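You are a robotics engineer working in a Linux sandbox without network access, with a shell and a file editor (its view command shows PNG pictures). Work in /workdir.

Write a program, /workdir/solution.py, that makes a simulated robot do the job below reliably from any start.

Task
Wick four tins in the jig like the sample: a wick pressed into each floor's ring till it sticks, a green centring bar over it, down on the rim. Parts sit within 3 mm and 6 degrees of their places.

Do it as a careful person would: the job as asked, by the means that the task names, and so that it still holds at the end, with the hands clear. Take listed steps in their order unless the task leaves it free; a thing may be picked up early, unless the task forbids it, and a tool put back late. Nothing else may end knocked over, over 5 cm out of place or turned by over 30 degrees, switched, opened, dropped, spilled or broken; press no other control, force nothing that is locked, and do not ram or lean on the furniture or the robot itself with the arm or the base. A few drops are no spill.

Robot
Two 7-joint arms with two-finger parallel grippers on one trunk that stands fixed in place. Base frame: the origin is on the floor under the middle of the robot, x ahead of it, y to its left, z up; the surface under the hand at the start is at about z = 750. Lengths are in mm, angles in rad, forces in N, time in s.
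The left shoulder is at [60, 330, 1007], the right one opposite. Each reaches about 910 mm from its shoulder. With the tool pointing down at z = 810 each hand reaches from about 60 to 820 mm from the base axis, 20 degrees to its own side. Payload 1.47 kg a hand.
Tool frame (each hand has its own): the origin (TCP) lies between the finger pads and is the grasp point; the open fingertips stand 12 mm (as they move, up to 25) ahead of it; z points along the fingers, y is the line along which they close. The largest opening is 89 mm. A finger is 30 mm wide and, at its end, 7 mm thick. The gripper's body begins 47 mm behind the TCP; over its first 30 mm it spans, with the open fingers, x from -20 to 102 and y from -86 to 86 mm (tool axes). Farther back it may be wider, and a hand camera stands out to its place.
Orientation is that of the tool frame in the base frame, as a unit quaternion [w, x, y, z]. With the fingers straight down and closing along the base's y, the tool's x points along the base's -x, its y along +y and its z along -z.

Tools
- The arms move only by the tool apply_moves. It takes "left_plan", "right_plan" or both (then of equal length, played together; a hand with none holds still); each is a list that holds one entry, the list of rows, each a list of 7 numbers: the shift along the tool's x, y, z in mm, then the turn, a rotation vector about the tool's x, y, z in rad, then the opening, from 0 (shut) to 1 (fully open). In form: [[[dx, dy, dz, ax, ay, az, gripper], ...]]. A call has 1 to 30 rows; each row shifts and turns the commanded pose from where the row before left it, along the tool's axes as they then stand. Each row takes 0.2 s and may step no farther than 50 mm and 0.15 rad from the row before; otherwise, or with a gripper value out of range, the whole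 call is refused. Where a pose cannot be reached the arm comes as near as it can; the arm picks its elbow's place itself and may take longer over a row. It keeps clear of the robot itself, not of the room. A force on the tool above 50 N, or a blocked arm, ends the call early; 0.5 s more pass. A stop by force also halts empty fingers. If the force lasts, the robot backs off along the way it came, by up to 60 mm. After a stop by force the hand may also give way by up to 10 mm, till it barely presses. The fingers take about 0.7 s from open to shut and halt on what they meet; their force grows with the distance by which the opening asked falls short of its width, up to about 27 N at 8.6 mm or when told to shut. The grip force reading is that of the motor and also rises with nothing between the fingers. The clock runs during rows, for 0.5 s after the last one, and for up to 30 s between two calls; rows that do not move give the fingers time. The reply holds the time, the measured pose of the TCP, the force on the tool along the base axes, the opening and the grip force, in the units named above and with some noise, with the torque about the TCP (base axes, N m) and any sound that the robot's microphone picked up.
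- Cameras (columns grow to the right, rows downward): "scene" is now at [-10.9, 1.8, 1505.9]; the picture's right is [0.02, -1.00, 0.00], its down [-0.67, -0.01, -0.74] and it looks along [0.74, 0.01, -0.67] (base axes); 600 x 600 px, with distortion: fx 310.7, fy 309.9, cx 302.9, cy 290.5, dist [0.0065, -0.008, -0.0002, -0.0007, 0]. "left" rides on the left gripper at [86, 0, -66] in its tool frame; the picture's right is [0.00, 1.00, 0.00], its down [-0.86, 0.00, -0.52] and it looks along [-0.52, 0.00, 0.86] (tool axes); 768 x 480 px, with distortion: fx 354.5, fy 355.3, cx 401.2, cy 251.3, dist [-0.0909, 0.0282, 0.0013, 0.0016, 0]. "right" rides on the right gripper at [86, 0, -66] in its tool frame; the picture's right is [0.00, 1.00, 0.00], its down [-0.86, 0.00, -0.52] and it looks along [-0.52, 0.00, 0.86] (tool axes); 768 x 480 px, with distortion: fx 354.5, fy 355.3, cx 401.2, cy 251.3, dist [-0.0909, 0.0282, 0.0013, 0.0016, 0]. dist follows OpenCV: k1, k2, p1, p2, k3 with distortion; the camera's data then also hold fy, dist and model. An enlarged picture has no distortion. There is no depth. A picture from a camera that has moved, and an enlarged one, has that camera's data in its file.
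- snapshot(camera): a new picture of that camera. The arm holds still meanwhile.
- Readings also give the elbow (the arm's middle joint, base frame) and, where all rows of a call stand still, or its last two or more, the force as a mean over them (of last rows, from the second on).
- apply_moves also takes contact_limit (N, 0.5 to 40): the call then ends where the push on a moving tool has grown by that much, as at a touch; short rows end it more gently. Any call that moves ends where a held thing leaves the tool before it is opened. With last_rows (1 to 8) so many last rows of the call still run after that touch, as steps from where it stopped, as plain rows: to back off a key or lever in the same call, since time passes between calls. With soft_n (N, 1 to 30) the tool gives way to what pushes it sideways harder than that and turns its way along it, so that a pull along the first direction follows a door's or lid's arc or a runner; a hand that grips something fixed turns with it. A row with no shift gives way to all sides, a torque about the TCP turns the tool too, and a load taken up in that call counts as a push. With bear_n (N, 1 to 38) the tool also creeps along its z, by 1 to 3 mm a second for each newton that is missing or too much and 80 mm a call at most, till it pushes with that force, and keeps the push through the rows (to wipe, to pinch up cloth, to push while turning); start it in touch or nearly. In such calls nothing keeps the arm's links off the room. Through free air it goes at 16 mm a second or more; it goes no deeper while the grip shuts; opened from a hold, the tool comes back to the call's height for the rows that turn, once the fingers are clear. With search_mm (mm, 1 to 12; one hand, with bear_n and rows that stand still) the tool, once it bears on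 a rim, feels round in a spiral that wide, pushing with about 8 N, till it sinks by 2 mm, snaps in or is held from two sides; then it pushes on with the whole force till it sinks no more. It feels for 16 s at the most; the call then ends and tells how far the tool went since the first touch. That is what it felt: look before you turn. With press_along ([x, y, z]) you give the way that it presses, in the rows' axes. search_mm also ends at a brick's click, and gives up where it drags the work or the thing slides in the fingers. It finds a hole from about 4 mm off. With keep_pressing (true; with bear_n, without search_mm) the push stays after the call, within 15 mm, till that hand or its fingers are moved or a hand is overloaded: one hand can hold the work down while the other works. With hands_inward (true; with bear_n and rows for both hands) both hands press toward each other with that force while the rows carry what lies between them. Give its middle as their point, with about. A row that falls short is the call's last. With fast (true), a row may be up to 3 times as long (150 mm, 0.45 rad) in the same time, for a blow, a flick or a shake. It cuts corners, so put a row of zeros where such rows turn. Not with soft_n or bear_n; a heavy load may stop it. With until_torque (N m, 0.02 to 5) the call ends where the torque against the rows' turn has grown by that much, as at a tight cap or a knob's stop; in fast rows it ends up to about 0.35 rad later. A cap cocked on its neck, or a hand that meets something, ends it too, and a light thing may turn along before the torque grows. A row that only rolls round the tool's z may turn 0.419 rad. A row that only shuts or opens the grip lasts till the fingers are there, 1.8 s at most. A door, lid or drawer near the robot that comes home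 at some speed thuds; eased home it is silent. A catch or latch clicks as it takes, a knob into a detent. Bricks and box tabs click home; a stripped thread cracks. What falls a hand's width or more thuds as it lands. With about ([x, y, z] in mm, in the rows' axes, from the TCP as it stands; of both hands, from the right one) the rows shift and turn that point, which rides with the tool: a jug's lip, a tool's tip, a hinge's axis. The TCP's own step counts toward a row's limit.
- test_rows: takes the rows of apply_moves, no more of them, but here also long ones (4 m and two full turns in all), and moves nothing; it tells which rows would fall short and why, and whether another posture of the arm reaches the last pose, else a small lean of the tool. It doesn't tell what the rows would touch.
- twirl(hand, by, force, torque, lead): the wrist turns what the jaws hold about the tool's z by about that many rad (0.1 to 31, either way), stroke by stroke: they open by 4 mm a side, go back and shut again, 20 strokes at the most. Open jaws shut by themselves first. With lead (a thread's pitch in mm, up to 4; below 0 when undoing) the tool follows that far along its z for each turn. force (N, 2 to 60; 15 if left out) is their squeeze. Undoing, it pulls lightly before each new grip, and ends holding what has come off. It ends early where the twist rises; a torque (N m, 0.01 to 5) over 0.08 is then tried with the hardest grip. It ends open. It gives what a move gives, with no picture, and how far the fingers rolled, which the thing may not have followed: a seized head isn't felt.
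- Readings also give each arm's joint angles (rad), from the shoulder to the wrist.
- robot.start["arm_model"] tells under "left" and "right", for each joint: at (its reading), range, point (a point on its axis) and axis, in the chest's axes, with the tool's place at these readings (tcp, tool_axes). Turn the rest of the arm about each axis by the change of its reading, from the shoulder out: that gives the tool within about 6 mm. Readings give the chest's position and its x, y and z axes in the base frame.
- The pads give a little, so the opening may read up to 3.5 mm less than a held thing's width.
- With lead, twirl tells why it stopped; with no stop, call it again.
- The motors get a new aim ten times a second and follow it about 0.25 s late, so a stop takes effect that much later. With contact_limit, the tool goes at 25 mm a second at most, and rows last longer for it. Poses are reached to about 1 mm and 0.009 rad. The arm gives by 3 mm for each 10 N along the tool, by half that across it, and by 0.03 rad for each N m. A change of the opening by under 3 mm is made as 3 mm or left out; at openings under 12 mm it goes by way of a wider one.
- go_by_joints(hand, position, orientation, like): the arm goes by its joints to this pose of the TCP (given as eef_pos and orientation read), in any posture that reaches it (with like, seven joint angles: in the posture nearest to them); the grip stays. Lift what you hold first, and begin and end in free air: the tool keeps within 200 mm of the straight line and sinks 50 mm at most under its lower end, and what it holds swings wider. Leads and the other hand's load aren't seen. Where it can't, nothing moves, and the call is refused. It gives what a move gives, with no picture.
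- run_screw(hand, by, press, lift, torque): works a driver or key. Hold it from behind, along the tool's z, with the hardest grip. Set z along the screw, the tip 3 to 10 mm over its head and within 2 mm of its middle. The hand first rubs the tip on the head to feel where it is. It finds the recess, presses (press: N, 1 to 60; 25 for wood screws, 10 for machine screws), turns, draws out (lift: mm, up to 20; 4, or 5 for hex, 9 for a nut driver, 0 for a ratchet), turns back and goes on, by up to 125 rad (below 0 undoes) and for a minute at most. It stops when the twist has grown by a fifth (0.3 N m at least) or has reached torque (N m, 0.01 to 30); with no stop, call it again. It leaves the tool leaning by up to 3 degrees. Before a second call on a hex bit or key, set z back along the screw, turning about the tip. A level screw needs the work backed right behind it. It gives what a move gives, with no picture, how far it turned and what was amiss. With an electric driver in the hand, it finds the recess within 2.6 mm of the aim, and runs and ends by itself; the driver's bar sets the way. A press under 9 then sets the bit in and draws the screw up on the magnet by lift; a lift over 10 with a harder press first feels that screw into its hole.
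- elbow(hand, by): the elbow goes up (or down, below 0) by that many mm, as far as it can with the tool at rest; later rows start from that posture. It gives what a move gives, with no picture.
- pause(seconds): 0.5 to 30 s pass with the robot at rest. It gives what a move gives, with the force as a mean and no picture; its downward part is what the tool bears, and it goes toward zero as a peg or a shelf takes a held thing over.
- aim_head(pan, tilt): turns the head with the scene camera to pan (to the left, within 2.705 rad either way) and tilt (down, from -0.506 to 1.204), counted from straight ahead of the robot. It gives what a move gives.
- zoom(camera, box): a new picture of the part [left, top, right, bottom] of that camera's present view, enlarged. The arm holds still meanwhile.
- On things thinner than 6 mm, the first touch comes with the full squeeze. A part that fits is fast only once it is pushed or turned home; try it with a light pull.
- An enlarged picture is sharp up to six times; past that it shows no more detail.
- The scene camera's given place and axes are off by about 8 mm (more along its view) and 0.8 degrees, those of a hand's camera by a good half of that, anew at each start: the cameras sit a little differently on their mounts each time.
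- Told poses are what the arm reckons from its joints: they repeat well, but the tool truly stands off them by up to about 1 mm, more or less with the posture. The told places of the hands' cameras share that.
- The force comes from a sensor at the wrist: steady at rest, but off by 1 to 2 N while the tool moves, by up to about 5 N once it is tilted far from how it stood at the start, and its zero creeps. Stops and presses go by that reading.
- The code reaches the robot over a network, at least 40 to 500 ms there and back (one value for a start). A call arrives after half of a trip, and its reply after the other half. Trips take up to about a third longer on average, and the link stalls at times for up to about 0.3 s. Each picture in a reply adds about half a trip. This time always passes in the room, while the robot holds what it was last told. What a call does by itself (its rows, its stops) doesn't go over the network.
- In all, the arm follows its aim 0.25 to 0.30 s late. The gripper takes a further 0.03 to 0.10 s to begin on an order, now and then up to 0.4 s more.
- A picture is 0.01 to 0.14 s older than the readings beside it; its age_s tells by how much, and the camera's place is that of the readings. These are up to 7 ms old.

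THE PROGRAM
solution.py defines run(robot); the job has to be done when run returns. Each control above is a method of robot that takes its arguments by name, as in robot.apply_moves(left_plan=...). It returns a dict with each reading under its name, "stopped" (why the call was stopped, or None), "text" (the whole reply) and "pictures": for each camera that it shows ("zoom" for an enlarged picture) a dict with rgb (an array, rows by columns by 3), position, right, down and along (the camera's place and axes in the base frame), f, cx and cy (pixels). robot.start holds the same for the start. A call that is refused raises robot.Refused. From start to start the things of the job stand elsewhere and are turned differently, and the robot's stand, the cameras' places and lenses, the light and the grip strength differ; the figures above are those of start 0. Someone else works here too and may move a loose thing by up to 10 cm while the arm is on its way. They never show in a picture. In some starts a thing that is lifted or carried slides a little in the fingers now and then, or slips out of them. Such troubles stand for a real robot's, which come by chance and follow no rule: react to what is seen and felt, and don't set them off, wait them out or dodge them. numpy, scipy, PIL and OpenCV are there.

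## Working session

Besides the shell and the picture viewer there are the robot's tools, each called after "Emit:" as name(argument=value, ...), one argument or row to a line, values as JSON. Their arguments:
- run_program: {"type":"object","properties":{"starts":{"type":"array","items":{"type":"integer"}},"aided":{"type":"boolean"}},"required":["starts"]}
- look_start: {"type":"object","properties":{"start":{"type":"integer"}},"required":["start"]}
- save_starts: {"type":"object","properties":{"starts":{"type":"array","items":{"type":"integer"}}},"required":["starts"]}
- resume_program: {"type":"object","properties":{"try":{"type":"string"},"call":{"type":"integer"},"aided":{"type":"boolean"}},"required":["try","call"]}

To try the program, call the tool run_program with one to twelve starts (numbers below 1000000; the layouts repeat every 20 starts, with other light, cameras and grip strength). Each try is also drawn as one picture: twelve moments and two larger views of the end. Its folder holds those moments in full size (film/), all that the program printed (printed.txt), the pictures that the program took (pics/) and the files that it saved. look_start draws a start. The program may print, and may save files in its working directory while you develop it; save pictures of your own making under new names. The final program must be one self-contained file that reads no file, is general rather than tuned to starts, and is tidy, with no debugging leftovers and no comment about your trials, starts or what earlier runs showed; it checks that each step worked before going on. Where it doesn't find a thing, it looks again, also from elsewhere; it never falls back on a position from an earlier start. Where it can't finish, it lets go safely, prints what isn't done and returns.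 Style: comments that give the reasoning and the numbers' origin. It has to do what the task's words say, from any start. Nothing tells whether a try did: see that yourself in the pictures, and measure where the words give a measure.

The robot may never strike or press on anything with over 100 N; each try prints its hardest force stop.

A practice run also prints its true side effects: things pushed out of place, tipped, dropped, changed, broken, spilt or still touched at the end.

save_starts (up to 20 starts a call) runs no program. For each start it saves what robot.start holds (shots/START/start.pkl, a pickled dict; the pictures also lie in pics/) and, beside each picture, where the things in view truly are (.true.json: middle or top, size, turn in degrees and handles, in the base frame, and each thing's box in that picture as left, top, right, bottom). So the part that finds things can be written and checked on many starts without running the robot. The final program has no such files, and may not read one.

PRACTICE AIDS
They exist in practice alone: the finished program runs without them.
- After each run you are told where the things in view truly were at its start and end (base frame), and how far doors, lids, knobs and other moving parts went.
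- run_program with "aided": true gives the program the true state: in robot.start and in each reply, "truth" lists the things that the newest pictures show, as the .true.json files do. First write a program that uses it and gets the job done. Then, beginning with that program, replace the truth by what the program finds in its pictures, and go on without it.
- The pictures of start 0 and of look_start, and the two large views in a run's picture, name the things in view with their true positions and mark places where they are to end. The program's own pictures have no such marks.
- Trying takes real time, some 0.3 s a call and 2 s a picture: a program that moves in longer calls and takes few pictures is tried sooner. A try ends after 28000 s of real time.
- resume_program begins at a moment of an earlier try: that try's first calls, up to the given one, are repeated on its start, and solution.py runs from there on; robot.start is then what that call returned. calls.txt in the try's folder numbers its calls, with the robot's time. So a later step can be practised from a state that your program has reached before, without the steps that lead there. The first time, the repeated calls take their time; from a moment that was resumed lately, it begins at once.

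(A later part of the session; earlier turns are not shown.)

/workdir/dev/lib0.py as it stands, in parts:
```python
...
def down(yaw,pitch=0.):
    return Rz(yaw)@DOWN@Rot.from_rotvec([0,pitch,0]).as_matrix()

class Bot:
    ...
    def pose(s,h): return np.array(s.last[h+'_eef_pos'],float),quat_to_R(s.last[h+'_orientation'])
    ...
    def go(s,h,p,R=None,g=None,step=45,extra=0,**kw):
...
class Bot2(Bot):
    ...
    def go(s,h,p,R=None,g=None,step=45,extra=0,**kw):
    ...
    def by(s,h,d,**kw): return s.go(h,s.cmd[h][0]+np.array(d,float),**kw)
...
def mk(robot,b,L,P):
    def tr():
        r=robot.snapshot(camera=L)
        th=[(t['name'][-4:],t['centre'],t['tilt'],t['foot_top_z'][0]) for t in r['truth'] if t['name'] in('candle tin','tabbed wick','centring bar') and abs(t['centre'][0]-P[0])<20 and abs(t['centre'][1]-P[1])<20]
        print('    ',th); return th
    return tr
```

Emit:
resume_program(
  try="011_start19",
  call=22,
  aided=true,
)

```text
start 19: the program ran to its end; ended at 64 s after 32 calls; force stops 0; side effects: none; picture: runs/012_start19/film.png
truly, at the start (base frame, mm): wicking jig middle [515.0, 140.0, 761.0], turned -90.0 degrees; candle tin middle [331.0, 216.0, 771.0], turned -157.0 degrees; tabbed wick middle [523.0, -27.0, 796.0], turned -89.0 degrees; centring bar middle [369.0, 104.0, 758.0], turned 113.0 degrees; candle tin middle [489.0, 405.0, 771.0], turned -144.0 degrees; tabbed wick middle [524.0, -65.0, 796.0], turned -89.0 degrees; centring bar middle [365.0, -165.0, 758.0], turned 75.0 degrees; candle tin middle [482.0, 306.0, 771.0], turned -73.0 degrees; tabbed wick middle [524.0, -103.0, 796.0], turned -89.0 degrees; centring bar middle [427.0, -119.0, 758.0], turned 73.0 degrees; candle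 tin middle [393.0, 401.0, 771.0], turned 89.0 degrees; tabbed wick middle [525.0, -141.0, 796.0], turned -89.0 degrees; centring bar middle [404.0, -32.0, 758.0], turned 156.0 degrees; wick plate middle [521.0, -84.0, 754.0], turned -89.0 degrees; sample board middle [735.0, 157.0, 793.0], turned -94.0 degrees; metal sheet middle [729.0, -138.0, 751.0], turned -93.0 degrees
truly, at the end (base frame, mm): wicking jig middle [515.0, 140.0, 761.0], turned -90.0 degrees; candle tin middle [468.0, 187.0, 783.0], turned -158.0 degrees; tabbed wick middle [524.0, -28.0, 796.0], turned -81.0 degrees; centring bar middle [369.0, 104.0, 758.0], turned 113.0 degrees; candle tin middle [489.0, 405.0, 771.0], turned -144.0 degrees; tabbed wick middle [524.0, -65.0, 796.0], turned -89.0 degrees; centring bar middle [365.0, -165.0, 758.0], turned 75.0 degrees; candle tin middle [482.0, 306.0, 771.0], turned -73.0 degrees; tabbed wick middle [524.0, -103.0, 796.0], turned -89.0 degrees; centring bar middle [427.0, -119.0, 758.0], turned 73.0 degrees; candle tin middle [393.0, 401.0, 771.0], turned 89.0 degrees; tabbed wick middle [525.0, -141.0, 796.0], turned -89.0 degrees; centring bar middle [404.0, -32.0, 758.0], turned 156.0 degrees; sample board middle [735.0, 157.0, 793.0], turned -94.0 degrees; wick plate middle [521.0, -84.0, 754.0], turned -89.0 degrees; spray head middle [825.0, 206.0, 801.0], turned -50.0 degrees
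truly, parts that move: spray button slides from 0 (shut) to 4 (open) mm: -0 at the start, -0 to -0 on the way, -0 at the end
[467.5 187.3 812. ] -> [467.8 186.5 812.4] F [-0.2, 0.2, -0.2] open 0.0 23.3 stop None t 38.1 []
go left [467.5 187.3 817. ] -> [467.5 186.6 817.1] F [-0.1, 0.1, 0.3] open 0.0 22.4 stop None t 39.3 []
     [(' tin', [468.0, 187.0, 783.0], 0, 762.0)]
go left [467.5 187.3 812. ] -> [467.9 186.7 811.7] F [0.0, 0.2, 0.5] open 0.0 22.7 stop None t 40.6 []
STUCK False
go left [467.5 187.3 822. ] -> [467.5 186.7 822.1] F [-0.4, 0.4, -0.2] open 0.0 22.8 stop None t 41.6 []
go left [467.5 187.3 813. ] -> [467.4 186.6 812.9] F [-0.2, 0.2, 0.3] open 0.0 22.3 stop None t 42.4 []
go left [467.5 187.3 813. ] -> [467.6 186.7 806.4] F [-0.2, 0.1, 0.2] open 0.0 22.6 stop None t 44.5 []
[-0.1, 0.07, 0.06]
go left [467.6 186.7 810.4] -> [467.8 186.6 810.3] F [-0.1, 0.4, 0.2] open 0.0 22.9 stop None t 45.7 []
go left [467.5 187.3 817. ] -> [466.9 187.8 817.3] F [-0.3, 0.2, 0.2] open 0.0 23.3 stop None t 47.1 []
     [(' tin', [468.0, 187.0, 783.0], 0, 762.0)]
go left [467.5 187.3 812. ] -> [467.4 187.4 812.2] F [0.1, -0.1, 0.2] open 0.0 22.5 stop None t 48.4 []
RESTUCK 10 False
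go left [467.5 187.3 832. ] -> [467.5 187.7 832.2] F [-0.1, 0.0, -0.1] open 0.0 22.5 stop None t 49.1 []
go left [467.5 187.3 813. ] -> [467.1 187.7 813.2] F [-0.4, 0.2, 0.1] open 0.0 22.6 stop None t 50.1 []
go left [467.5 187.3 813. ] -> [467.4 187.6 807.3] F [0.2, 0.1, 0.0] open 0.0 23.0 stop None t 52.3 []
[-0.03, 0.15, 0.12]
go left [467.4 187.6 811.3] -> [467.1 188.  810.9] F [0.1, 0.0, 0.2] open 0.0 22.1 stop None t 53.3 []
go left [467.5 187.3 817. ] -> [468.1 186.9 816.9] F [-0.3, 0.4, -0.1] open 0.0 22.4 stop None t 54.8 []
     [(' tin', [468.0, 187.0, 783.0], 0, 762.0)]
go left [467.5 187.3 812. ] -> [467.  186.8 811.9] F [-0.1, 0.2, 0.1] open 0.0 23.0 stop None t 56.1 []
RESTUCK 20 False
go left [467.5 187.3 857. ] -> [467.2 187.  856.5] F [-0.2, 0.1, 0.4] open 0.0 22.8 stop None t 56.9 []
go left [467.5 187.3 813. ] -> [467.3 186.8 813.4] F [-0.1, -0.4, -0.2] open 0.0 22.9 stop None t 57.8 []
go left [467.5 187.3 813. ] -> [467.1 186.6 806.4] F [-0.3, -0.1, -0.1] open 0.0 23.0 stop None t 60.0 []
[-0.08, 0.01, 0.08]
go left [467.1 186.6 810.4] -> [467.  186.8 810.2] F [-0.2, 0.0, 0.2] open 0.0 22.4 stop None t 61.0 []
go left [467.5 187.3 817. ] -> [468.1 187.  817.2] F [-0.6, 0.0, -0.3] open 0.0 22.6 stop None t 62.4 []
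     [(' tin', [468.0, 187.0, 783.0], 0, 762.0)]
go left [467.5 187.3 812. ] -> [468.3 186.9 811.5] F [-0.1, 0.0, 0.2] open 0.0 22.4 stop None t 63.9 []
RESTUCK 45 False
```

```bash
cd /workdir/runs/012*; head -2 printed.txt;  cut -c1-200 printed.txt | grep -v "^go"
```

```text
go left [467.5 187.3 813. ] -> [466.4 188.5 810.4] F [-0.2, 0.5, 0.4] open 0.0 23.0 stop None t 32.0 []
[-0.21, 0.26, 0.15]
[-0.21, 0.26, 0.15]
     [(' tin', [468.0, 187.0, 783.0], 0, 762.0)]
STUCK False
SIDE 1.5 [0.07, 0.02, 0.2] [0.01, 0.02, 0.0]
     [(' tin', [468.0, 187.0, 783.0], 0, 762.0)]
     [(' tin', [468.0, 187.0, 783.0], 0, 762.0)]
STUCK False
[-0.1, 0.07, 0.06]
     [(' tin', [468.0, 187.0, 783.0], 0, 762.0)]
RESTUCK 10 False
[-0.03, 0.15, 0.12]
     [(' tin', [468.0, 187.0, 783.0], 0, 762.0)]
RESTUCK 20 False
[-0.08, 0.01, 0.08]
     [(' tin', [468.0, 187.0, 783.0], 0, 762.0)]
RESTUCK 45 False
```

```bash
cd /workdir; cat >> dev/lib0.py <<'EOF'
def pickwick(b,z=805,R=None,dz=8):
    L='left'; b.grip[L]=.85
    P=np.array([467.5,187.3]); W=np.array([523.3,-27.])
    b.cmd[L]=(np.array([467.5,187.5,880]),down(np.pi))
    b.go(L,[*W,900],R,g=.15)
    b.go(L,[*W,z],extra=1)
    b.by(L,[0,0,0],g=0)
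    b.go(L,[*W,z+75])
    assert b.last['left_opening']>1
    b.go(L,[*P,z+75])
    b.go(L,[*P,z+11])
    b.go(L,[*P,z+dz],step=2)
EOF
cat dev/lib0.py > solution.py; cat >> solution.py <<'EOF'

def run(robot):
    b=Bot2(robot); L='left'; pickwick(b)
    P=np.array([467.5,187.3]); tr=mk(robot,b,L,P)
    def sync(): b.cmd[L]=(b.pose(L)[0],b.cmd[L][1])
    def stuck():
        b.go(L,[*P,817],step=2); th=tr(); b.go(L,[*P,812],step=2)
        return [t for t in th if t[0]==' tin'][0][3]>763
    def press(n):
        b.by(L,[0,0,0],extra=7,bear_n=n); print(b.last['left_force'],b.last['left_mean force']); sync(); b.by(L,[0,0,4],step=2); sync()
    press(1); print('STUCK',stuck())
    for d in (1.5,2.5,3.5,4.5,5.5,7,9):
        b.go(L,[P[0]+d,P[1],812],step=1,extra=4); print('SIDE',d,b.last['left_eef_pos'],b.last['left_mean force'],b.last['left_torque']); tr()
        b.go(L,[*P,812],step=2)
        s=stuck(); print('STUCK',s)
        if not s: break
    for h in (10,20,45):
        b.go(L,[*P,812+h]); b.go(L,[*P,813]); press(2); s=stuck(); print('RESTUCK',h,s)
        if s: break
EOF
```

```text
(no output)
```

Emit:
resume_program(
  try="005_start19",
  call=15,
  aided=true,
)

```text
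start 19: the program ran to its end; ended at 49 s after 25 calls; force stops 0; side effects: tin wick1 is still touched; picture: runs/013_start19/film.png
truly, at the start (base frame, mm): wicking jig middle [515.0, 140.0, 761.0], turned -90.0 degrees; candle tin middle [331.0, 216.0, 771.0], turned -157.0 degrees; tabbed wick middle [523.0, -27.0, 796.0], turned -89.0 degrees; centring bar middle [369.0, 104.0, 758.0], turned 113.0 degrees; candle tin middle [489.0, 405.0, 771.0], turned -144.0 degrees; tabbed wick middle [524.0, -65.0, 796.0], turned -89.0 degrees; centring bar middle [365.0, -165.0, 758.0], turned 75.0 degrees; candle tin middle [482.0, 306.0, 771.0], turned -73.0 degrees; tabbed wick middle [524.0, -103.0, 796.0], turned -89.0 degrees; centring bar middle [427.0, -119.0, 758.0], turned 73.0 degrees; candle tin middle [393.0, 401.0, 771.0], turned 89.0 degrees; tabbed wick middle [525.0, -141.0, 796.0], turned -89.0 degrees; centring bar middle [404.0, -32.0, 758.0], turned 156.0 degrees; wick plate middle [521.0, -84.0, 754.0], turned -89.0 degrees; sample board middle [735.0, 157.0, 793.0], turned -94.0 degrees; metal sheet middle [729.0, -138.0, 751.0], turned -93.0 degrees
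truly, at the end (base frame, mm): wicking jig middle [515.0, 140.0, 761.0], turned -90.0 degrees; candle tin middle [468.0, 187.0, 783.0], turned -158.0 degrees; tabbed wick middle [468.0, 186.0, 803.0], turned -89.0 degrees; centring bar middle [369.0, 104.0, 758.0], turned 113.0 degrees; candle tin middle [489.0, 405.0, 771.0], turned -144.0 degrees; tabbed wick middle [524.0, -65.0, 796.0], turned -89.0 degrees; centring bar middle [365.0, -165.0, 758.0], turned 75.0 degrees; candle tin middle [482.0, 306.0, 771.0], turned -73.0 degrees; tabbed wick middle [524.0, -103.0, 796.0], turned -89.0 degrees; centring bar middle [427.0, -119.0, 758.0], turned 73.0 degrees; candle tin middle [393.0, 401.0, 771.0], turned 89.0 degrees; tabbed wick middle [525.0, -141.0, 796.0], turned -89.0 degrees; centring bar middle [404.0, -32.0, 758.0], turned 156.0 degrees; sample board middle [735.0, 157.0, 793.0], turned -94.0 degrees; wick plate middle [521.0, -84.0, 754.0], turned -89.0 degrees; spray head middle [825.0, 206.0, 801.0], turned -50.0 degrees
truly, parts that move: spray button slides from 0 (shut) to 4 (open) mm: -0 at the start, -0 to -0 on the way, -0 at the end
> [523.5 -26.3 804.7] F [-0.5, 0.4, 0.1] open 2.3 24.0 stop None t 25.1 []
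go left [523.3 -27.  880. ] -> [522.7 -26.6 879. ] F [-0.2, 0.1, -0.3] open 2.3 24.2 stop None t 26.1 []
go left [467.5 187.3 880. ] -> [467.8 187.  879.6] F [-0.2, -0.1, -0.1] open 2.3 24.6 stop None t 28.4 []
go left [467.5 187.3 816. ] -> [468.2 186.9 816.3] F [-0.3, 0.0, 0.3] open 2.3 24.2 stop None t 29.4 []
go left [467.5 187.3 813. ] -> [467.7 188.1 813.2] F [-0.1, 0.3, 0.4] open 2.3 24.4 stop None t 31.2 []
go left [467.5 187.3 813. ] -> [467.4 188.2 811.2] F [-0.2, 0.3, 0.4] open 2.3 24.6 stop None t 33.4 []
[-0.2, 0.3, 0.4] [-0.03, 0.3, 0.45]
go left [467.4 188.2 815.2] -> [467.2 188.1 814.5] F [-0.2, 0.0, 0.2] open 2.3 24.2 stop None t 34.3 []
go left [467.5 187.3 817. ] -> [467.1 187.4 817. ] F [-0.1, 0.1, 0.2] open 2.3 24.2 stop None t 35.3 []
     [(' tin', [468.0, 187.0, 783.0], 0, 762.0), ('wick', [467.0, 187.0, 809.0], 0, 771.0)]
go left [467.5 187.3 812. ] -> [467.6 187.1 812.4] F [-0.1, -0.1, 0.2] open 2.3 24.5 stop None t 36.6 []
STUCK False
go left [469.  187.3 812. ] -> [468.7 187.3 812.5] F [-0.4, 0.3, 0.5] open 2.3 24.6 stop None t 38.4 []
SIDE 1.5 [468.7, 187.3, 812.5] [-0.48, 0.42, 0.53] [-0.04, -0.08, 0.0]
     [(' tin', [468.0, 187.0, 783.0], 0, 762.0), ('wick', [469.0, 187.0, 804.0], 0, 766.0)]
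go left [467.5 187.3 812. ] -> [467.8 187.1 812.4] F [-0.3, 0.2, 0.4] open 2.3 24.9 stop None t 39.3 []
go left [467.5 187.3 817. ] -> [467.6 187.4 817.4] F [0.2, 0.3, 0.3] open 2.3 24.3 stop None t 40.5 []
     [(' tin', [468.0, 187.0, 783.0], 0, 762.0), ('wick', [467.0, 187.0, 809.0], 0, 771.0)]
go left [467.5 187.3 812. ] -> [467.9 187.2 812.4] F [-0.2, 0.2, 0.0] open 2.3 24.2 stop None t 41.9 []
STUCK False
go left [467.5 187.3 822. ] -> [467.2 187.4 822.9] F [-0.3, 0.2, 0.4] open 2.3 24.3 stop None t 42.6 []
go left [467.5 187.3 813. ] -> [467.7 187.2 813.9] F [0.0, -0.3, 0.2] open 2.3 24.4 stop None t 43.4 []
go left [467.5 187.3 813. ] -> [467.5 187.3 811.3] F [-1.1, 0.3, 3.0] open 2.3 24.7 stop None t 45.6 []
[-1.1, 0.3, 3.0] [-0.52, 0.23, 1.8]
go left [467.5 187.3 815.3] -> [467.2 187.2 814.4] F [0.1, 0.4, -0.1] open 2.3 24.1 stop None t 46.6 []
go left [467.5 187.3 817. ] -> [467.3 186.5 817.7] F [0.0, 0.1, 0.0] open 2.3 24.9 stop None t 47.6 []
     [(' tin', [468.0, 186.0, 789.0], 0, 768.0), ('wick', [467.0, 186.0, 809.0], 0, 771.0)]
go left [467.5 187.3 812. ] -> [467.5 186.4 811.9] F [-0.3, 0.2, 0.6] open 2.3 25.2 stop None t 48.9 []
RESTUCK 10 True
```

```bash
cd /workdir/runs/013*; cut -c1-200 printed.txt | grep -v "^go"
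```

```text
[-0.2, 0.3, 0.4] [-0.03, 0.3, 0.45]
     [(' tin', [468.0, 187.0, 783.0], 0, 762.0), ('wick', [467.0, 187.0, 809.0], 0, 771.0)]
STUCK False
SIDE 1.5 [468.7, 187.3, 812.5] [-0.48, 0.42, 0.53] [-0.04, -0.08, 0.0]
     [(' tin', [468.0, 187.0, 783.0], 0, 762.0), ('wick', [469.0, 187.0, 804.0], 0, 766.0)]
     [(' tin', [468.0, 187.0, 783.0], 0, 762.0), ('wick', [467.0, 187.0, 809.0], 0, 771.0)]
STUCK False
[-1.1, 0.3, 3.0] [-0.52, 0.23, 1.8]
     [(' tin', [468.0, 186.0, 789.0], 0, 768.0), ('wick', [467.0, 186.0, 809.0], 0, 771.0)]
RESTUCK 10 True
```

```bash
cd /workdir; sed -i "s/press(1); print/press(2); print/" solution.py
```

```text
(no output)
```

Emit:
resume_program(
  try="005_start19",
  call=15,
  aided=true,
)

```text
start 19: the program ran to its end; ended at 46 s after 25 calls; force stops 0; side effects: tin wick1 is still touched; picture: runs/014_start19/film.png
truly, at the start (base frame, mm): wicking jig middle [515.0, 140.0, 761.0], turned -90.0 degrees; candle tin middle [331.0, 216.0, 771.0], turned -157.0 degrees; tabbed wick middle [523.0, -27.0, 796.0], turned -89.0 degrees; centring bar middle [369.0, 104.0, 758.0], turned 113.0 degrees; candle tin middle [489.0, 405.0, 771.0], turned -144.0 degrees; tabbed wick middle [524.0, -65.0, 796.0], turned -89.0 degrees; centring bar middle [365.0, -165.0, 758.0], turned 75.0 degrees; candle tin middle [482.0, 306.0, 771.0], turned -73.0 degrees; tabbed wick middle [524.0, -103.0, 796.0], turned -89.0 degrees; centring bar middle [427.0, -119.0, 758.0], turned 73.0 degrees; candle tin middle [393.0, 401.0, 771.0], turned 89.0 degrees; tabbed wick middle [525.0, -141.0, 796.0], turned -89.0 degrees; centring bar middle [404.0, -32.0, 758.0], turned 156.0 degrees; wick plate middle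 [521.0, -84.0, 754.0], turned -89.0 degrees; sample board middle [735.0, 157.0, 793.0], turned -94.0 degrees; metal sheet middle [729.0, -138.0, 751.0], turned -93.0 degrees
truly, at the end (base frame, mm): wicking jig middle [515.0, 140.0, 761.0], turned -90.0 degrees; candle tin middle [468.0, 188.0, 785.0], turned -158.0 degrees; tabbed wick middle [468.0, 187.0, 805.0], turned -65.0 degrees; centring bar middle [369.0, 104.0, 758.0], turned 113.0 degrees; candle tin middle [489.0, 405.0, 771.0], turned -144.0 degrees; tabbed wick middle [524.0, -65.0, 796.0], turned -89.0 degrees; centring bar middle [365.0, -165.0, 758.0], turned 75.0 degrees; candle tin middle [482.0, 306.0, 771.0], turned -73.0 degrees; tabbed wick middle [524.0, -103.0, 796.0], turned -89.0 degrees; centring bar middle [427.0, -119.0, 758.0], turned 73.0 degrees; candle tin middle [393.0, 401.0, 771.0], turned 89.0 degrees; tabbed wick middle [525.0, -141.0, 796.0], turned -89.0 degrees; centring bar middle [404.0, -32.0, 758.0], turned 156.0 degrees; sample board middle [735.0, 157.0, 793.0], turned -94.0 degrees; wick plate middle [521.0, -84.0, 754.0], turned -89.0 degrees; spray head middle [825.0, 206.0, 801.0], turned -50.0 degrees
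truly, parts that move: spray button slides from 0 (shut) to 4 (open) mm: -0 at the start, -0 to -0 on the way, -0 at the end
] -> [523.2 -26.7 804.6] F [-0.4, 0.7, 0.0] open 2.3 24.5 stop None t 23.5 []
go left [523.3 -27.  880. ] -> [522.2 -26.3 880. ] F [-0.2, -0.1, 0.0] open 2.3 24.8 stop None t 24.5 []
go left [467.5 187.3 880. ] -> [467.1 187.8 879.9] F [-0.3, -0.4, 0.4] open 2.3 24.9 stop None t 26.1 []
go left [467.5 187.3 816. ] -> [467.6 187.7 815.7] F [-0.1, 0.1, 0.5] open 2.3 24.8 stop None t 27.1 []
go left [467.5 187.3 813. ] -> [467.6 188.  812.9] F [0.0, 0.1, 0.0] open 2.3 23.9 stop None t 28.1 []
go left [467.5 187.3 813. ] -> [467.7 187.8 811.1] F [-0.8, 0.4, 2.4] open 2.3 24.8 stop None t 30.3 []
[-0.8, 0.4, 2.4] [-0.69, 0.4, 1.84]
go left [467.7 187.8 815.1] -> [467.2 187.9 814.1] F [0.1, 0.1, 0.1] open 2.3 24.5 stop None t 31.3 []
go left [467.5 187.3 817. ] -> [467.5 186.8 817. ] F [-0.6, 0.5, -0.1] open 2.3 25.1 stop None t 32.2 []
     [(' tin', [468.0, 186.0, 789.0], 0, 768.0), ('wick', [468.0, 186.0, 809.0], 0, 771.0)]
go left [467.5 187.3 812. ] -> [467.7 187.7 812.4] F [-0.4, 0.2, 0.2] open 2.3 24.6 stop None t 33.6 []
STUCK True
go left [469.  187.3 812. ] -> [468.6 186.9 812.4] F [-0.3, -0.1, 0.1] open 2.3 24.7 stop None t 35.4 []
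SIDE 1.5 [468.6, 186.9, 812.4] [-0.3, 0.08, 0.0] [0.01, -0.06, -0.01]
     [(' tin', [468.0, 187.0, 783.0], 0, 762.0), ('wick', [469.0, 186.0, 804.0], 0, 766.0)]
go left [467.5 187.3 812. ] -> [467.2 187.4 812.3] F [-0.1, 0.0, 0.1] open 2.3 24.2 stop None t 36.3 []
go left [467.5 187.3 817. ] -> [467.6 186.9 817.5] F [-0.1, 0.2, 0.2] open 2.3 24.8 stop None t 37.5 []
     [(' tin', [468.0, 187.0, 783.0], 0, 762.0), ('wick', [468.0, 186.0, 809.0], 0, 771.0)]
go left [467.5 187.3 812. ] -> [467.5 186.8 812.4] F [-0.6, 0.4, 0.1] open 2.3 24.0 stop None t 38.8 []
STUCK False
go left [467.5 187.3 822. ] -> [467.2 187.  822.1] F [0.2, 0.3, 0.2] open 2.3 24.7 stop None t 39.5 []
go left [467.5 187.3 813. ] -> [467.6 186.7 813.3] F [-0.2, 0.1, 0.2] open 2.3 24.7 stop None t 40.3 []
go left [467.5 187.3 813. ] -> [467.7 186.8 811.1] F [0.1, 0.0, 2.4] open 2.3 24.5 stop None t 42.5 []
[0.1, 0.0, 2.4] [-0.2, 0.18, 1.45]
go left [467.7 186.8 815.1] -> [466.7 187.  813.3] F [-0.4, 0.0, -0.1] open 2.3 24.8 stop None t 43.5 []
go left [467.5 187.3 817. ] -> [468.  187.2 818.1] F [-0.1, -0.1, 0.1] open 2.3 24.1 stop None t 44.5 []
     [(' tin', [468.0, 188.0, 790.0], 0, 769.0), ('wick', [468.0, 187.0, 810.0], 0, 772.0)]
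go left [467.5 187.3 812. ] -> [467.8 187.2 812.8] F [0.1, 0.0, -0.2] open 2.3 24.3 stop None t 45.8 []
RESTUCK 10 True
```

```bash
cd /workdir/runs/014*; cut -c1-200 printed.txt | grep -v "^go"
```

```text
[-0.8, 0.4, 2.4] [-0.69, 0.4, 1.84]
     [(' tin', [468.0, 186.0, 789.0], 0, 768.0), ('wick', [468.0, 186.0, 809.0], 0, 771.0)]
STUCK True
SIDE 1.5 [468.6, 186.9, 812.4] [-0.3, 0.08, 0.0] [0.01, -0.06, -0.01]
     [(' tin', [468.0, 187.0, 783.0], 0, 762.0), ('wick', [469.0, 186.0, 804.0], 0, 766.0)]
     [(' tin', [468.0, 187.0, 783.0], 0, 762.0), ('wick', [468.0, 186.0, 809.0], 0, 771.0)]
STUCK False
[0.1, 0.0, 2.4] [-0.2, 0.18, 1.45]
     [(' tin', [468.0, 188.0, 790.0], 0, 769.0), ('wick', [468.0, 187.0, 810.0], 0, 772.0)]
RESTUCK 10 True
```

```bash
cd /workdir; cat >> dev/lib0.py <<'EOF'
def live(b,P,names=('candle tin','tabbed wick','centring bar')):
    th=[(t['name'][-4:],t['centre'],t['yaw'],t['tilt'],t['foot_top_z'][0]) for t in b.last['truth'] if t['name'] in names and abs(t['centre'][0]-P[0])<20 and abs(t['centre'][1]-P[1])<20]
    return th
EOF
cat dev/lib0.py > solution.py; cat >> solution.py <<'EOF'

def run(robot):
    b=Bot2(robot); L='left'
    T=robot.start['truth']
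    tin=min([t['centre'] for t in T if t['name']=='candle tin'],key=lambda c:c[0])
    W=np.array(max([t['centre'] for t in T if t['name']=='tabbed wick'],key=lambda c:c[1])[:2])
    print(tin,W,[t for t in T if 'jig' in t['name']])
    b.go('right',[350,-400,1000],down(0))
    b.go(L,[400,200,950],down(1.5))
    b.go(L,[*tin[:2],900],down(np.pi))
    b.go(L,[*tin[:2],790],extra=1)
    b.by(L,[0,0,0],g=0)
    b.by(L,[0,0,40])
    P=np.array([467.5,187.5])
    b.go(L,[*P,840]); b.go(L,[*P,815]); b.go(L,[*P,790],step=1.5,contact_limit=4)
    b.by(L,[0,0,0],g=.85); b.go(L,[*P,880])
    z=805
    b.go(L,[*W,900],g=.15); b.go(L,[*W,z],extra=1); b.by(L,[0,0,0],g=0); b.go(L,[*W,z+75])
    assert b.last['left_opening']>1
    b.go(L,[*P,z+75]); b.go(L,[*P,z+11]); robot.snapshot(camera=L); b.go(L,[*P,z+8],step=2)
    def tr(tag):
        if tag.startswith('*'): b.last=robot.snapshot(camera=L)|{k:v for k,v in b.last.items() if k!='truth'}
        print(tag,b.last['t'],b.last['left_eef_pos'],b.last['left_force'],live(b,P))
    def sync(): b.cmd[L]=(b.pose(L)[0],b.cmd[L][1])
    def press(n):
        b.by(L,[0,0,0],extra=7,bear_n=n); tr('press %g'%n); sync(); b.by(L,[0,0,4],step=2); sync()
    press(2.5)
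    b.go(L,[*P,817],step=2); tr('up'); tr('*up')
    for i in range(4):
        b.last=robot.pause(seconds=3); tr('hang')
    tr('*hang')
    for d in (0,1,2,3,4,5,7):
        b.go(L,[P[0]+d,P[1],815],step=1,extra=2); tr('*side %g'%d)
EOF
```

```text
(no output)
```

Emit:
run_program(
  starts=[39,59],
  aided=true,
)

```text
start 39: the program ran to its end; ended at 65 s after 42 calls; force stops 0; side effects: none; picture: runs/015_start39/film.png
truly, at the start (base frame, mm): wicking jig middle [515.0, 140.0, 761.0], turned -90.0 degrees; candle tin middle [331.0, 216.0, 771.0], turned -157.0 degrees; tabbed wick middle [523.0, -27.0, 796.0], turned -89.0 degrees; centring bar middle [369.0, 104.0, 758.0], turned 113.0 degrees; candle tin middle [489.0, 405.0, 771.0], turned -144.0 degrees; tabbed wick middle [524.0, -65.0, 796.0], turned -89.0 degrees; centring bar middle [365.0, -165.0, 758.0], turned 75.0 degrees; candle tin middle [482.0, 306.0, 771.0], turned -73.0 degrees; tabbed wick middle [524.0, -103.0, 796.0], turned -89.0 degrees; centring bar middle [427.0, -119.0, 758.0], turned 73.0 degrees; candle tin middle [393.0, 401.0, 771.0], turned 89.0 degrees; tabbed wick middle [525.0, -141.0, 796.0], turned -89.0 degrees; centring bar middle [404.0, -32.0, 758.0], turned 156.0 degrees; wick plate middle [521.0, -84.0, 754.0], turned -89.0 degrees; sample board middle [735.0, 157.0, 793.0], turned -94.0 degrees; spray button middle [825.0, 206.0, 854.0], slid to -0.0 (shut 0.0, open 4.0)
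truly, at the end (base frame, mm): wicking jig middle [513.0, 140.0, 761.0], turned -89.0 degrees; candle tin middle [385.0, 245.0, 771.0], turned -156.0 degrees; tabbed wick middle [482.0, 129.0, 810.0], turned -71.0 degrees; centring bar middle [369.0, 104.0, 758.0], turned 113.0 degrees; candle tin middle [489.0, 405.0, 771.0], turned -144.0 degrees; tabbed wick middle [524.0, -65.0, 796.0], turned -89.0 degrees; centring bar middle [365.0, -165.0, 758.0], turned 75.0 degrees; candle tin middle [482.0, 306.0, 771.0], turned -73.0 degrees; tabbed wick middle [524.0, -103.0, 796.0], turned -89.0 degrees; centring bar middle [427.0, -119.0, 758.0], turned 73.0 degrees; candle tin middle [393.0, 401.0, 771.0], turned 89.0 degrees; tabbed wick middle [525.0, -141.0, 796.0], turned -89.0 degrees; centring bar middle [404.0, -32.0, 758.0], turned 156.0 degrees; sample board middle [735.0, 157.0, 793.0], turned -94.0 degrees; wick plate middle [521.0, -84.0, 754.0], turned -89.0 degrees; spray head middle [825.0, 206.0, 801.0], turned -50.0 degrees
truly, parts that move: spray button slides from 0 (shut) to 4 (open) mm: -0 at the start, -0 to -0 on the way, -0 at the end
pen 2.4 24.5 stop None t 25.9 []
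go left [523. -27. 880.] -> [522.9 -27.4 878.2] F [0.1, -0.1, -0.2] open 2.4 24.6 stop None t 27.8 []
go left [467.5 187.5 880. ] -> [466.6 188.1 877.8] F [-0.3, 0.0, 0.2] open 0.0 22.1 stop stopped in row 5 (left hand): the held thing left the tool; the commanded pose is now the measured one t 29.6 ['stopped in row 5 (left hand): the held thing left the tool; the commanded pose is now the measured one']
go left [467.5 187.5 816. ] -> [467.3 188.  817.5] F [0.2, 0.0, -0.2] open 0.0 22.4 stop None t 31.4 []
go left [467.5 187.5 813. ] -> [467.6 187.8 814.9] F [0.0, -0.1, -0.2] open 0.0 22.9 stop None t 32.8 []
go left [467.5 187.5 813. ] -> [468.  188.1 805.5] F [0.0, -0.1, -0.1] open 0.0 22.6 stop None t 35.1 []
press 2.5 35.1 [468.0, 188.1, 805.5] [0.0, -0.1, -0.1] []
go left [468.  188.1 809.5] -> [467.3 187.7 809.2] F [0.1, -0.1, 0.0] open 0.0 22.8 stop None t 37.0 []
go left [467.5 187.5 817. ] -> [466.9 187.6 816.8] F [0.2, 0.2, 0.0] open 0.0 22.7 stop None t 38.5 []
up 38.5 [466.9, 187.6, 816.8] [0.2, 0.2, 0.0] []
*up 38.5 [466.9, 187.6, 816.8] [0.2, 0.2, 0.0] []
hang 42.5 [467.0, 187.7, 816.7] [0.2, 0.1, 0.0] []
hang 46.1 [467.0, 187.7, 816.7] [0.2, 0.1, 0.0] []
hang 49.8 [467.0, 187.7, 816.7] [0.1, 0.1, 0.0] []
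hang 53.4 [467.0, 187.7, 816.7] [0.2, 0.3, -0.1] []
*hang 53.4 [467.0, 187.7, 816.7] [0.2, 0.3, -0.1] []
go left [467.5 187.5 815. ] -> [467.1 187.7 814.6] F [0.0, 0.0, 0.1] open 0.0 22.7 stop None t 55.2 []
*side 0 55.2 [467.1, 187.7, 814.6] [0.0, 0.0, 0.1] []
go left [468.5 187.5 815. ] -> [468.5 187.6 814.8] F [0.1, -0.1, -0.1] open 0.0 22.8 stop None t 56.8 []
*side 1 56.8 [468.5, 187.6, 814.8] [0.1, -0.1, -0.1] []
go left [469.5 187.5 815. ] -> [469.4 187.1 814.7] F [-0.1, 0.1, -0.2] open 0.0 22.6 stop None t 58.3 []
*side 2 58.3 [469.4, 187.1, 814.7] [-0.1, 0.1, -0.2] []
go left [470.5 187.5 815. ] -> [470.3 187.3 814.6] F [-0.2, -0.2, -0.1] open 0.0 22.8 stop None t 59.9 []
*side 3 59.9 [470.3, 187.3, 814.6] [-0.2, -0.2, -0.1] []
go left [471.5 187.5 815. ] -> [471.2 187.2 814.9] F [-0.4, -0.1, 0.0] open 0.0 22.7 stop None t 61.5 []
*side 4 61.5 [471.2, 187.2, 814.9] [-0.4, -0.1, 0.0] []
go left [472.5 187.5 815. ] -> [472.2 187.7 814.7] F [-0.4, 0.0, 0.0] open 0.0 22.7 stop None t 63.0 []
*side 5 63.0 [472.2, 187.7, 814.7] [-0.4, 0.0, 0.0] []
go left [474.5 187.5 815. ] -> [474.6 187.1 814.7] F [-0.2, 0.2, -0.2] open 0.0 22.7 stop None t 64.8 []
*side 7 64.8 [474.6, 187.1, 814.7] [-0.2, 0.2, -0.2] []

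start 59: the program ran to its end; ended at 62 s after 42 calls; force stops 0; side effects: tin wick1 is still touched; picture: runs/015_start59/film.png
truly, at the start (base frame, mm): wicking jig middle [515.0, 140.0, 761.0], turned -90.0 degrees; candle tin middle [331.0, 216.0, 771.0], turned -157.0 degrees; tabbed wick middle [523.0, -27.0, 796.0], turned -89.0 degrees; centring bar middle [369.0, 104.0, 758.0], turned 113.0 degrees; candle tin middle [489.0, 405.0, 771.0], turned -144.0 degrees; tabbed wick middle [524.0, -65.0, 796.0], turned -89.0 degrees; centring bar middle [365.0, -165.0, 758.0], turned 75.0 degrees; candle tin middle [482.0, 306.0, 771.0], turned -73.0 degrees; tabbed wick middle [524.0, -103.0, 796.0], turned -89.0 degrees; centring bar middle [427.0, -119.0, 758.0], turned 73.0 degrees; candle tin middle [393.0, 401.0, 771.0], turned 89.0 degrees; tabbed wick middle [525.0, -141.0, 796.0], turned -89.0 degrees; centring bar middle [404.0, -32.0, 758.0], turned 156.0 degrees; wick plate middle [521.0, -84.0, 754.0], turned -89.0 degrees; sample board middle [735.0, 157.0, 793.0], turned -94.0 degrees; spray button middle [825.0, 206.0, 854.0], slid to -0.0 (shut 0.0, open 4.0)
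truly, at the end (base frame, mm): wicking jig middle [515.0, 140.0, 761.0], turned -90.0 degrees; candle tin middle [469.0, 188.0, 783.0], turned -157.0 degrees; tabbed wick middle [475.0, 188.0, 806.0], turned -89.0 degrees; centring bar middle [369.0, 104.0, 758.0], turned 113.0 degrees; candle tin middle [489.0, 405.0, 771.0], turned -144.0 degrees; tabbed wick middle [524.0, -65.0, 796.0], turned -89.0 degrees; centring bar middle [365.0, -165.0, 758.0], turned 75.0 degrees; candle tin middle [482.0, 306.0, 771.0], turned -73.0 degrees; tabbed wick middle [524.0, -103.0, 796.0], turned -89.0 degrees; centring bar middle [427.0, -119.0, 758.0], turned 73.0 degrees; candle tin middle [393.0, 401.0, 771.0], turned 89.0 degrees; tabbed wick middle [525.0, -141.0, 796.0], turned -89.0 degrees; centring bar middle [404.0, -32.0, 758.0], turned 156.0 degrees; sample board middle [735.0, 157.0, 793.0], turned -94.0 degrees; wick plate middle [521.0, -84.0, 754.0], turned -89.0 degrees; spray head middle [825.0, 206.0, 801.0], turned -50.0 degrees
truly, parts that move: spray button slides from 0 (shut) to 4 (open) mm: -0 at the start, -0 to -0 on the way, -0 at the end
0, 187.0, 788.0], -157.0, 0, 767.0), ('wick', [468.0, 188.0, 808.0], -89.0, 0, 770.0)]
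hang 43.1 [467.4, 187.6, 817.2] [0.2, 0.3, -0.3] [(' tin', [468.0, 187.0, 788.0], -157.0, 0, 767.0), ('wick', [468.0, 188.0, 808.0], -89.0, 0, 770.0)]
hang 46.8 [467.4, 187.6, 817.2] [0.3, 0.3, -0.4] [(' tin', [468.0, 187.0, 788.0], -157.0, 0, 767.0), ('wick', [468.0, 188.0, 808.0], -89.0, 0, 770.0)]
hang 50.4 [467.4, 187.6, 817.2] [0.3, 0.2, -0.3] [(' tin', [468.0, 187.0, 788.0], -157.0, 0, 767.0), ('wick', [468.0, 188.0, 808.0], -89.0, 0, 770.0)]
*hang 50.4 [467.4, 187.6, 817.2] [0.3, 0.2, -0.3] [(' tin', [468.0, 187.0, 788.0], -157.0, 0, 767.0), ('wick', [468.0, 188.0, 808.0], -89.0, 0, 770.0)]
go left [467.5 187.5 815. ] -> [467.6 187.5 814.6] F [0.1, 0.3, -0.2] open 2.3 24.3 stop None t 52.2 []
*side 0 52.2 [467.6, 187.5, 814.6] [0.1, 0.3, -0.2] [(' tin', [468.0, 187.0, 786.0], -157.0, 0, 765.0), ('wick', [468.0, 188.0, 806.0], -89.0, 0, 768.0)]
go left [468.5 187.5 815. ] -> [468.7 187.5 814.8] F [0.1, 0.3, -0.2] open 2.3 24.4 stop None t 53.8 []
*side 1 53.8 [468.7, 187.5, 814.8] [0.1, 0.3, -0.2] [(' tin', [468.0, 187.0, 783.0], -157.0, 0, 762.0), ('wick', [469.0, 188.0, 806.0], -89.0, 0, 768.0)]
go left [469.5 187.5 815. ] -> [469.6 187.8 814.6] F [0.0, 0.2, -0.1] open 2.3 24.3 stop None t 55.4 []
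*side 2 55.4 [469.6, 187.8, 814.6] [0.0, 0.2, -0.1] [(' tin', [468.0, 187.0, 783.0], -157.0, 0, 762.0), ('wick', [470.0, 188.0, 806.0], -89.0, 0, 768.0)]
go left [470.5 187.5 815. ] -> [470.8 187.1 814.6] F [0.2, 0.3, -0.2] open 2.3 24.7 stop None t 57.0 []
*side 3 57.0 [470.8, 187.1, 814.6] [0.2, 0.3, -0.2] [(' tin', [468.0, 187.0, 783.0], -157.0, 0, 762.0), ('wick', [471.0, 187.0, 806.0], -89.0, 0, 768.0)]
go left [471.5 187.5 815. ] -> [471.6 187.7 814.7] F [-0.1, 0.2, -0.2] open 2.3 24.3 stop None t 58.5 []
*side 4 58.5 [471.6, 187.7, 814.7] [-0.1, 0.2, -0.2] [(' tin', [469.0, 188.0, 783.0], -157.0, 0, 762.0), ('wick', [472.0, 187.0, 806.0], -89.0, 0, 768.0)]
go left [472.5 187.5 815. ] -> [472.8 187.3 815. ] F [-0.2, 0.4, 0.1] open 2.3 24.8 stop None t 60.1 []
*side 5 60.1 [472.8, 187.3, 815.0] [-0.2, 0.4, 0.1] [(' tin', [469.0, 188.0, 783.0], -157.0, 0, 762.0), ('wick', [473.0, 188.0, 806.0], -89.0, 0, 768.0)]
go left [474.5 187.5 815. ] -> [474.5 188.  815. ] F [-0.3, 0.3, 0.2] open 2.3 24.4 stop None t 61.9 []
*side 7 61.9 [474.5, 188.0, 815.0] [-0.3, 0.3, 0.2] [(' tin', [469.0, 188.0, 783.0], -157.0, 0, 762.0), ('wick', [475.0, 188.0, 806.0], -89.0, 0, 768.0)]
```

```bash
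cd /workdir/runs/; for d in 015* 016*; do echo $d; cut -c1-220 $d/printed.txt | grep -v "^go"; done
```

```text
015_start39
[331.0, 216.0, 771.0] [523. -27.] [{'name': 'wicking jig', 'centre': [515.0, 140.0, 761.0], 'size': [185.0, 185.0, 22.0], 'yaw': -90.0, 'tilt': 0, 'foot_top_z': [750.0, 772.0]}]
press 2.5 35.1 [468.0, 188.1, 805.5] [0.0, -0.1, -0.1] []
up 38.5 [466.9, 187.6, 816.8] [0.2, 0.2, 0.0] []
*up 38.5 [466.9, 187.6, 816.8] [0.2, 0.2, 0.0] []
hang 42.5 [467.0, 187.7, 816.7] [0.2, 0.1, 0.0] []
hang 46.1 [467.0, 187.7, 816.7] [0.2, 0.1, 0.0] []
hang 49.8 [467.0, 187.7, 816.7] [0.1, 0.1, 0.0] []
hang 53.4 [467.0, 187.7, 816.7] [0.2, 0.3, -0.1] []
*hang 53.4 [467.0, 187.7, 816.7] [0.2, 0.3, -0.1] []
*side 0 55.2 [467.1, 187.7, 814.6] [0.0, 0.0, 0.1] []
*side 1 56.8 [468.5, 187.6, 814.8] [0.1, -0.1, -0.1] []
*side 2 58.3 [469.4, 187.1, 814.7] [-0.1, 0.1, -0.2] []
*side 3 59.9 [470.3, 187.3, 814.6] [-0.2, -0.2, -0.1] []
*side 4 61.5 [471.2, 187.2, 814.9] [-0.4, -0.1, 0.0] []
*side 5 63.0 [472.2, 187.7, 814.7] [-0.4, 0.0, 0.0] []
*side 7 64.8 [474.6, 187.1, 814.7] [-0.2, 0.2, -0.2] []
015_start59
[331.0, 216.0, 771.0] [523. -27.] [{'name': 'wicking jig', 'centre': [515.0, 140.0, 761.0], 'size': [185.0, 185.0, 22.0], 'yaw': -90.0, 'tilt': 0, 'foot_top_z': [750.0, 772.0]}]
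press 2.5 33.2 [468.3, 187.3, 812.0] [-0.5, 0.5, 2.2] [(' tin', [469.0, 187.0, 783.0], -157.0, 0, 762.0), ('wick', [469.0, 187.0, 803.0], -89.0, 0, 765.0)]
up 35.4 [467.3, 187.6, 817.4] [0.3, 0.3, -0.3] [(' tin', [468.0, 187.0, 788.0], -157.0, 0, 767.0), ('wick', [468.0, 188.0, 808.0], -89.0, 0, 770.0)]
*up 35.4 [467.3, 187.6, 817.4] [0.3, 0.3, -0.3] [(' tin', [468.0, 187.0, 788.0], -157.0, 0, 767.0), ('wick', [468.0, 188.0, 808.0], -89.0, 0, 770.0)]
hang 39.4 [467.4, 187.6, 817.2] [0.3, 0.3, -0.3] [(' tin', [468.0, 187.0, 788.0], -157.0, 0, 767.0), ('wick', [468.0, 188.0, 808.0], -89.0, 0, 770.0)]
hang 43.1 [467.4, 187.6, 817.2] [0.2, 0.3, -0.3] [(' tin', [468.0, 187.0, 788.0], -157.0, 0, 767.0), ('wick', [468.0, 188.0, 808.0], -89.0, 0, 770.0)]
hang 46.8 [467.4, 187.6, 817.2] [0.3, 0.3, -0.4] [(' tin', [468.0, 187.0, 788.0], -157.0, 0, 767.0), ('wick', [468.0, 188.0, 808.0], -89.0, 0, 770.0)]
hang 50.4 [467.4, 187.6, 817.2] [0.3, 0.2, -0.3] [(' tin', [468.0, 187.0, 788.0], -157.0, 0, 767.0), ('wick', [468.0, 188.0, 808.0], -89.0, 0, 770.0)]
*hang 50.4 [467.4, 187.6, 817.2] [0.3, 0.2, -0.3] [(' tin', [468.0, 187.0, 788.0], -157.0, 0, 767.0), ('wick', [468.0, 188.0, 808.0], -89.0, 0, 770.0)]
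*side 0 52.2 [467.6, 187.5, 814.6] [0.1, 0.3, -0.2] [(' tin', [468.0, 187.0, 786.0], -157.0, 0, 765.0), ('wick', [468.0, 188.0, 806.0], -89.0, 0, 768.0)]
*side 1 53.8 [468.7, 187.5, 814.8] [0.1, 0.3, -0.2] [(' tin', [468.0, 187.0, 783.0], -157.0, 0, 762.0), ('wick', [469.0, 188.0, 806.0], -89.0, 0, 768.0)]
*side 2 55.4 [469.6, 187.8, 814.6] [0.0, 0.2, -0.1] [(' tin', [468.0, 187.0, 783.0], -157.0, 0, 762.0), ('wick', [470.0, 188.0, 806.0], -89.0, 0, 768.0)]
*side 3 57.0 [470.8, 187.1, 814.6] [0.2, 0.3, -0.2] [(' tin', [468.0, 187.0, 783.0], -157.0, 0, 762.0), ('wick', [471.0, 187.0, 806.0], -89.0, 0, 768.0)]
*side 4 58.5 [471.6, 187.7, 814.7] [-0.1, 0.2, -0.2] [(' tin', [469.0, 188.0, 783.0], -157.0, 0, 762.0), ('wick', [472.0, 187.0, 806.0], -89.0, 0, 768.0)]
*side 5 60.1 [472.8, 187.3, 815.0] [-0.2, 0.4, 0.1] [(' tin', [469.0, 188.0, 783.0], -157.0, 0, 762.0), ('wick', [473.0, 188.0, 806.0], -89.0, 0, 768.0)]
*side 7 61.9 [474.5, 188.0, 815.0] [-0.3, 0.3, 0.2] [(' tin', [469.0, 188.0, 783.0], -157.0, 0, 762.0), ('wick', [475.0, 188.0, 806.0], -89.0, 0, 768.0)]
016*cut: '016*/printed.txt': No such file or directory
```

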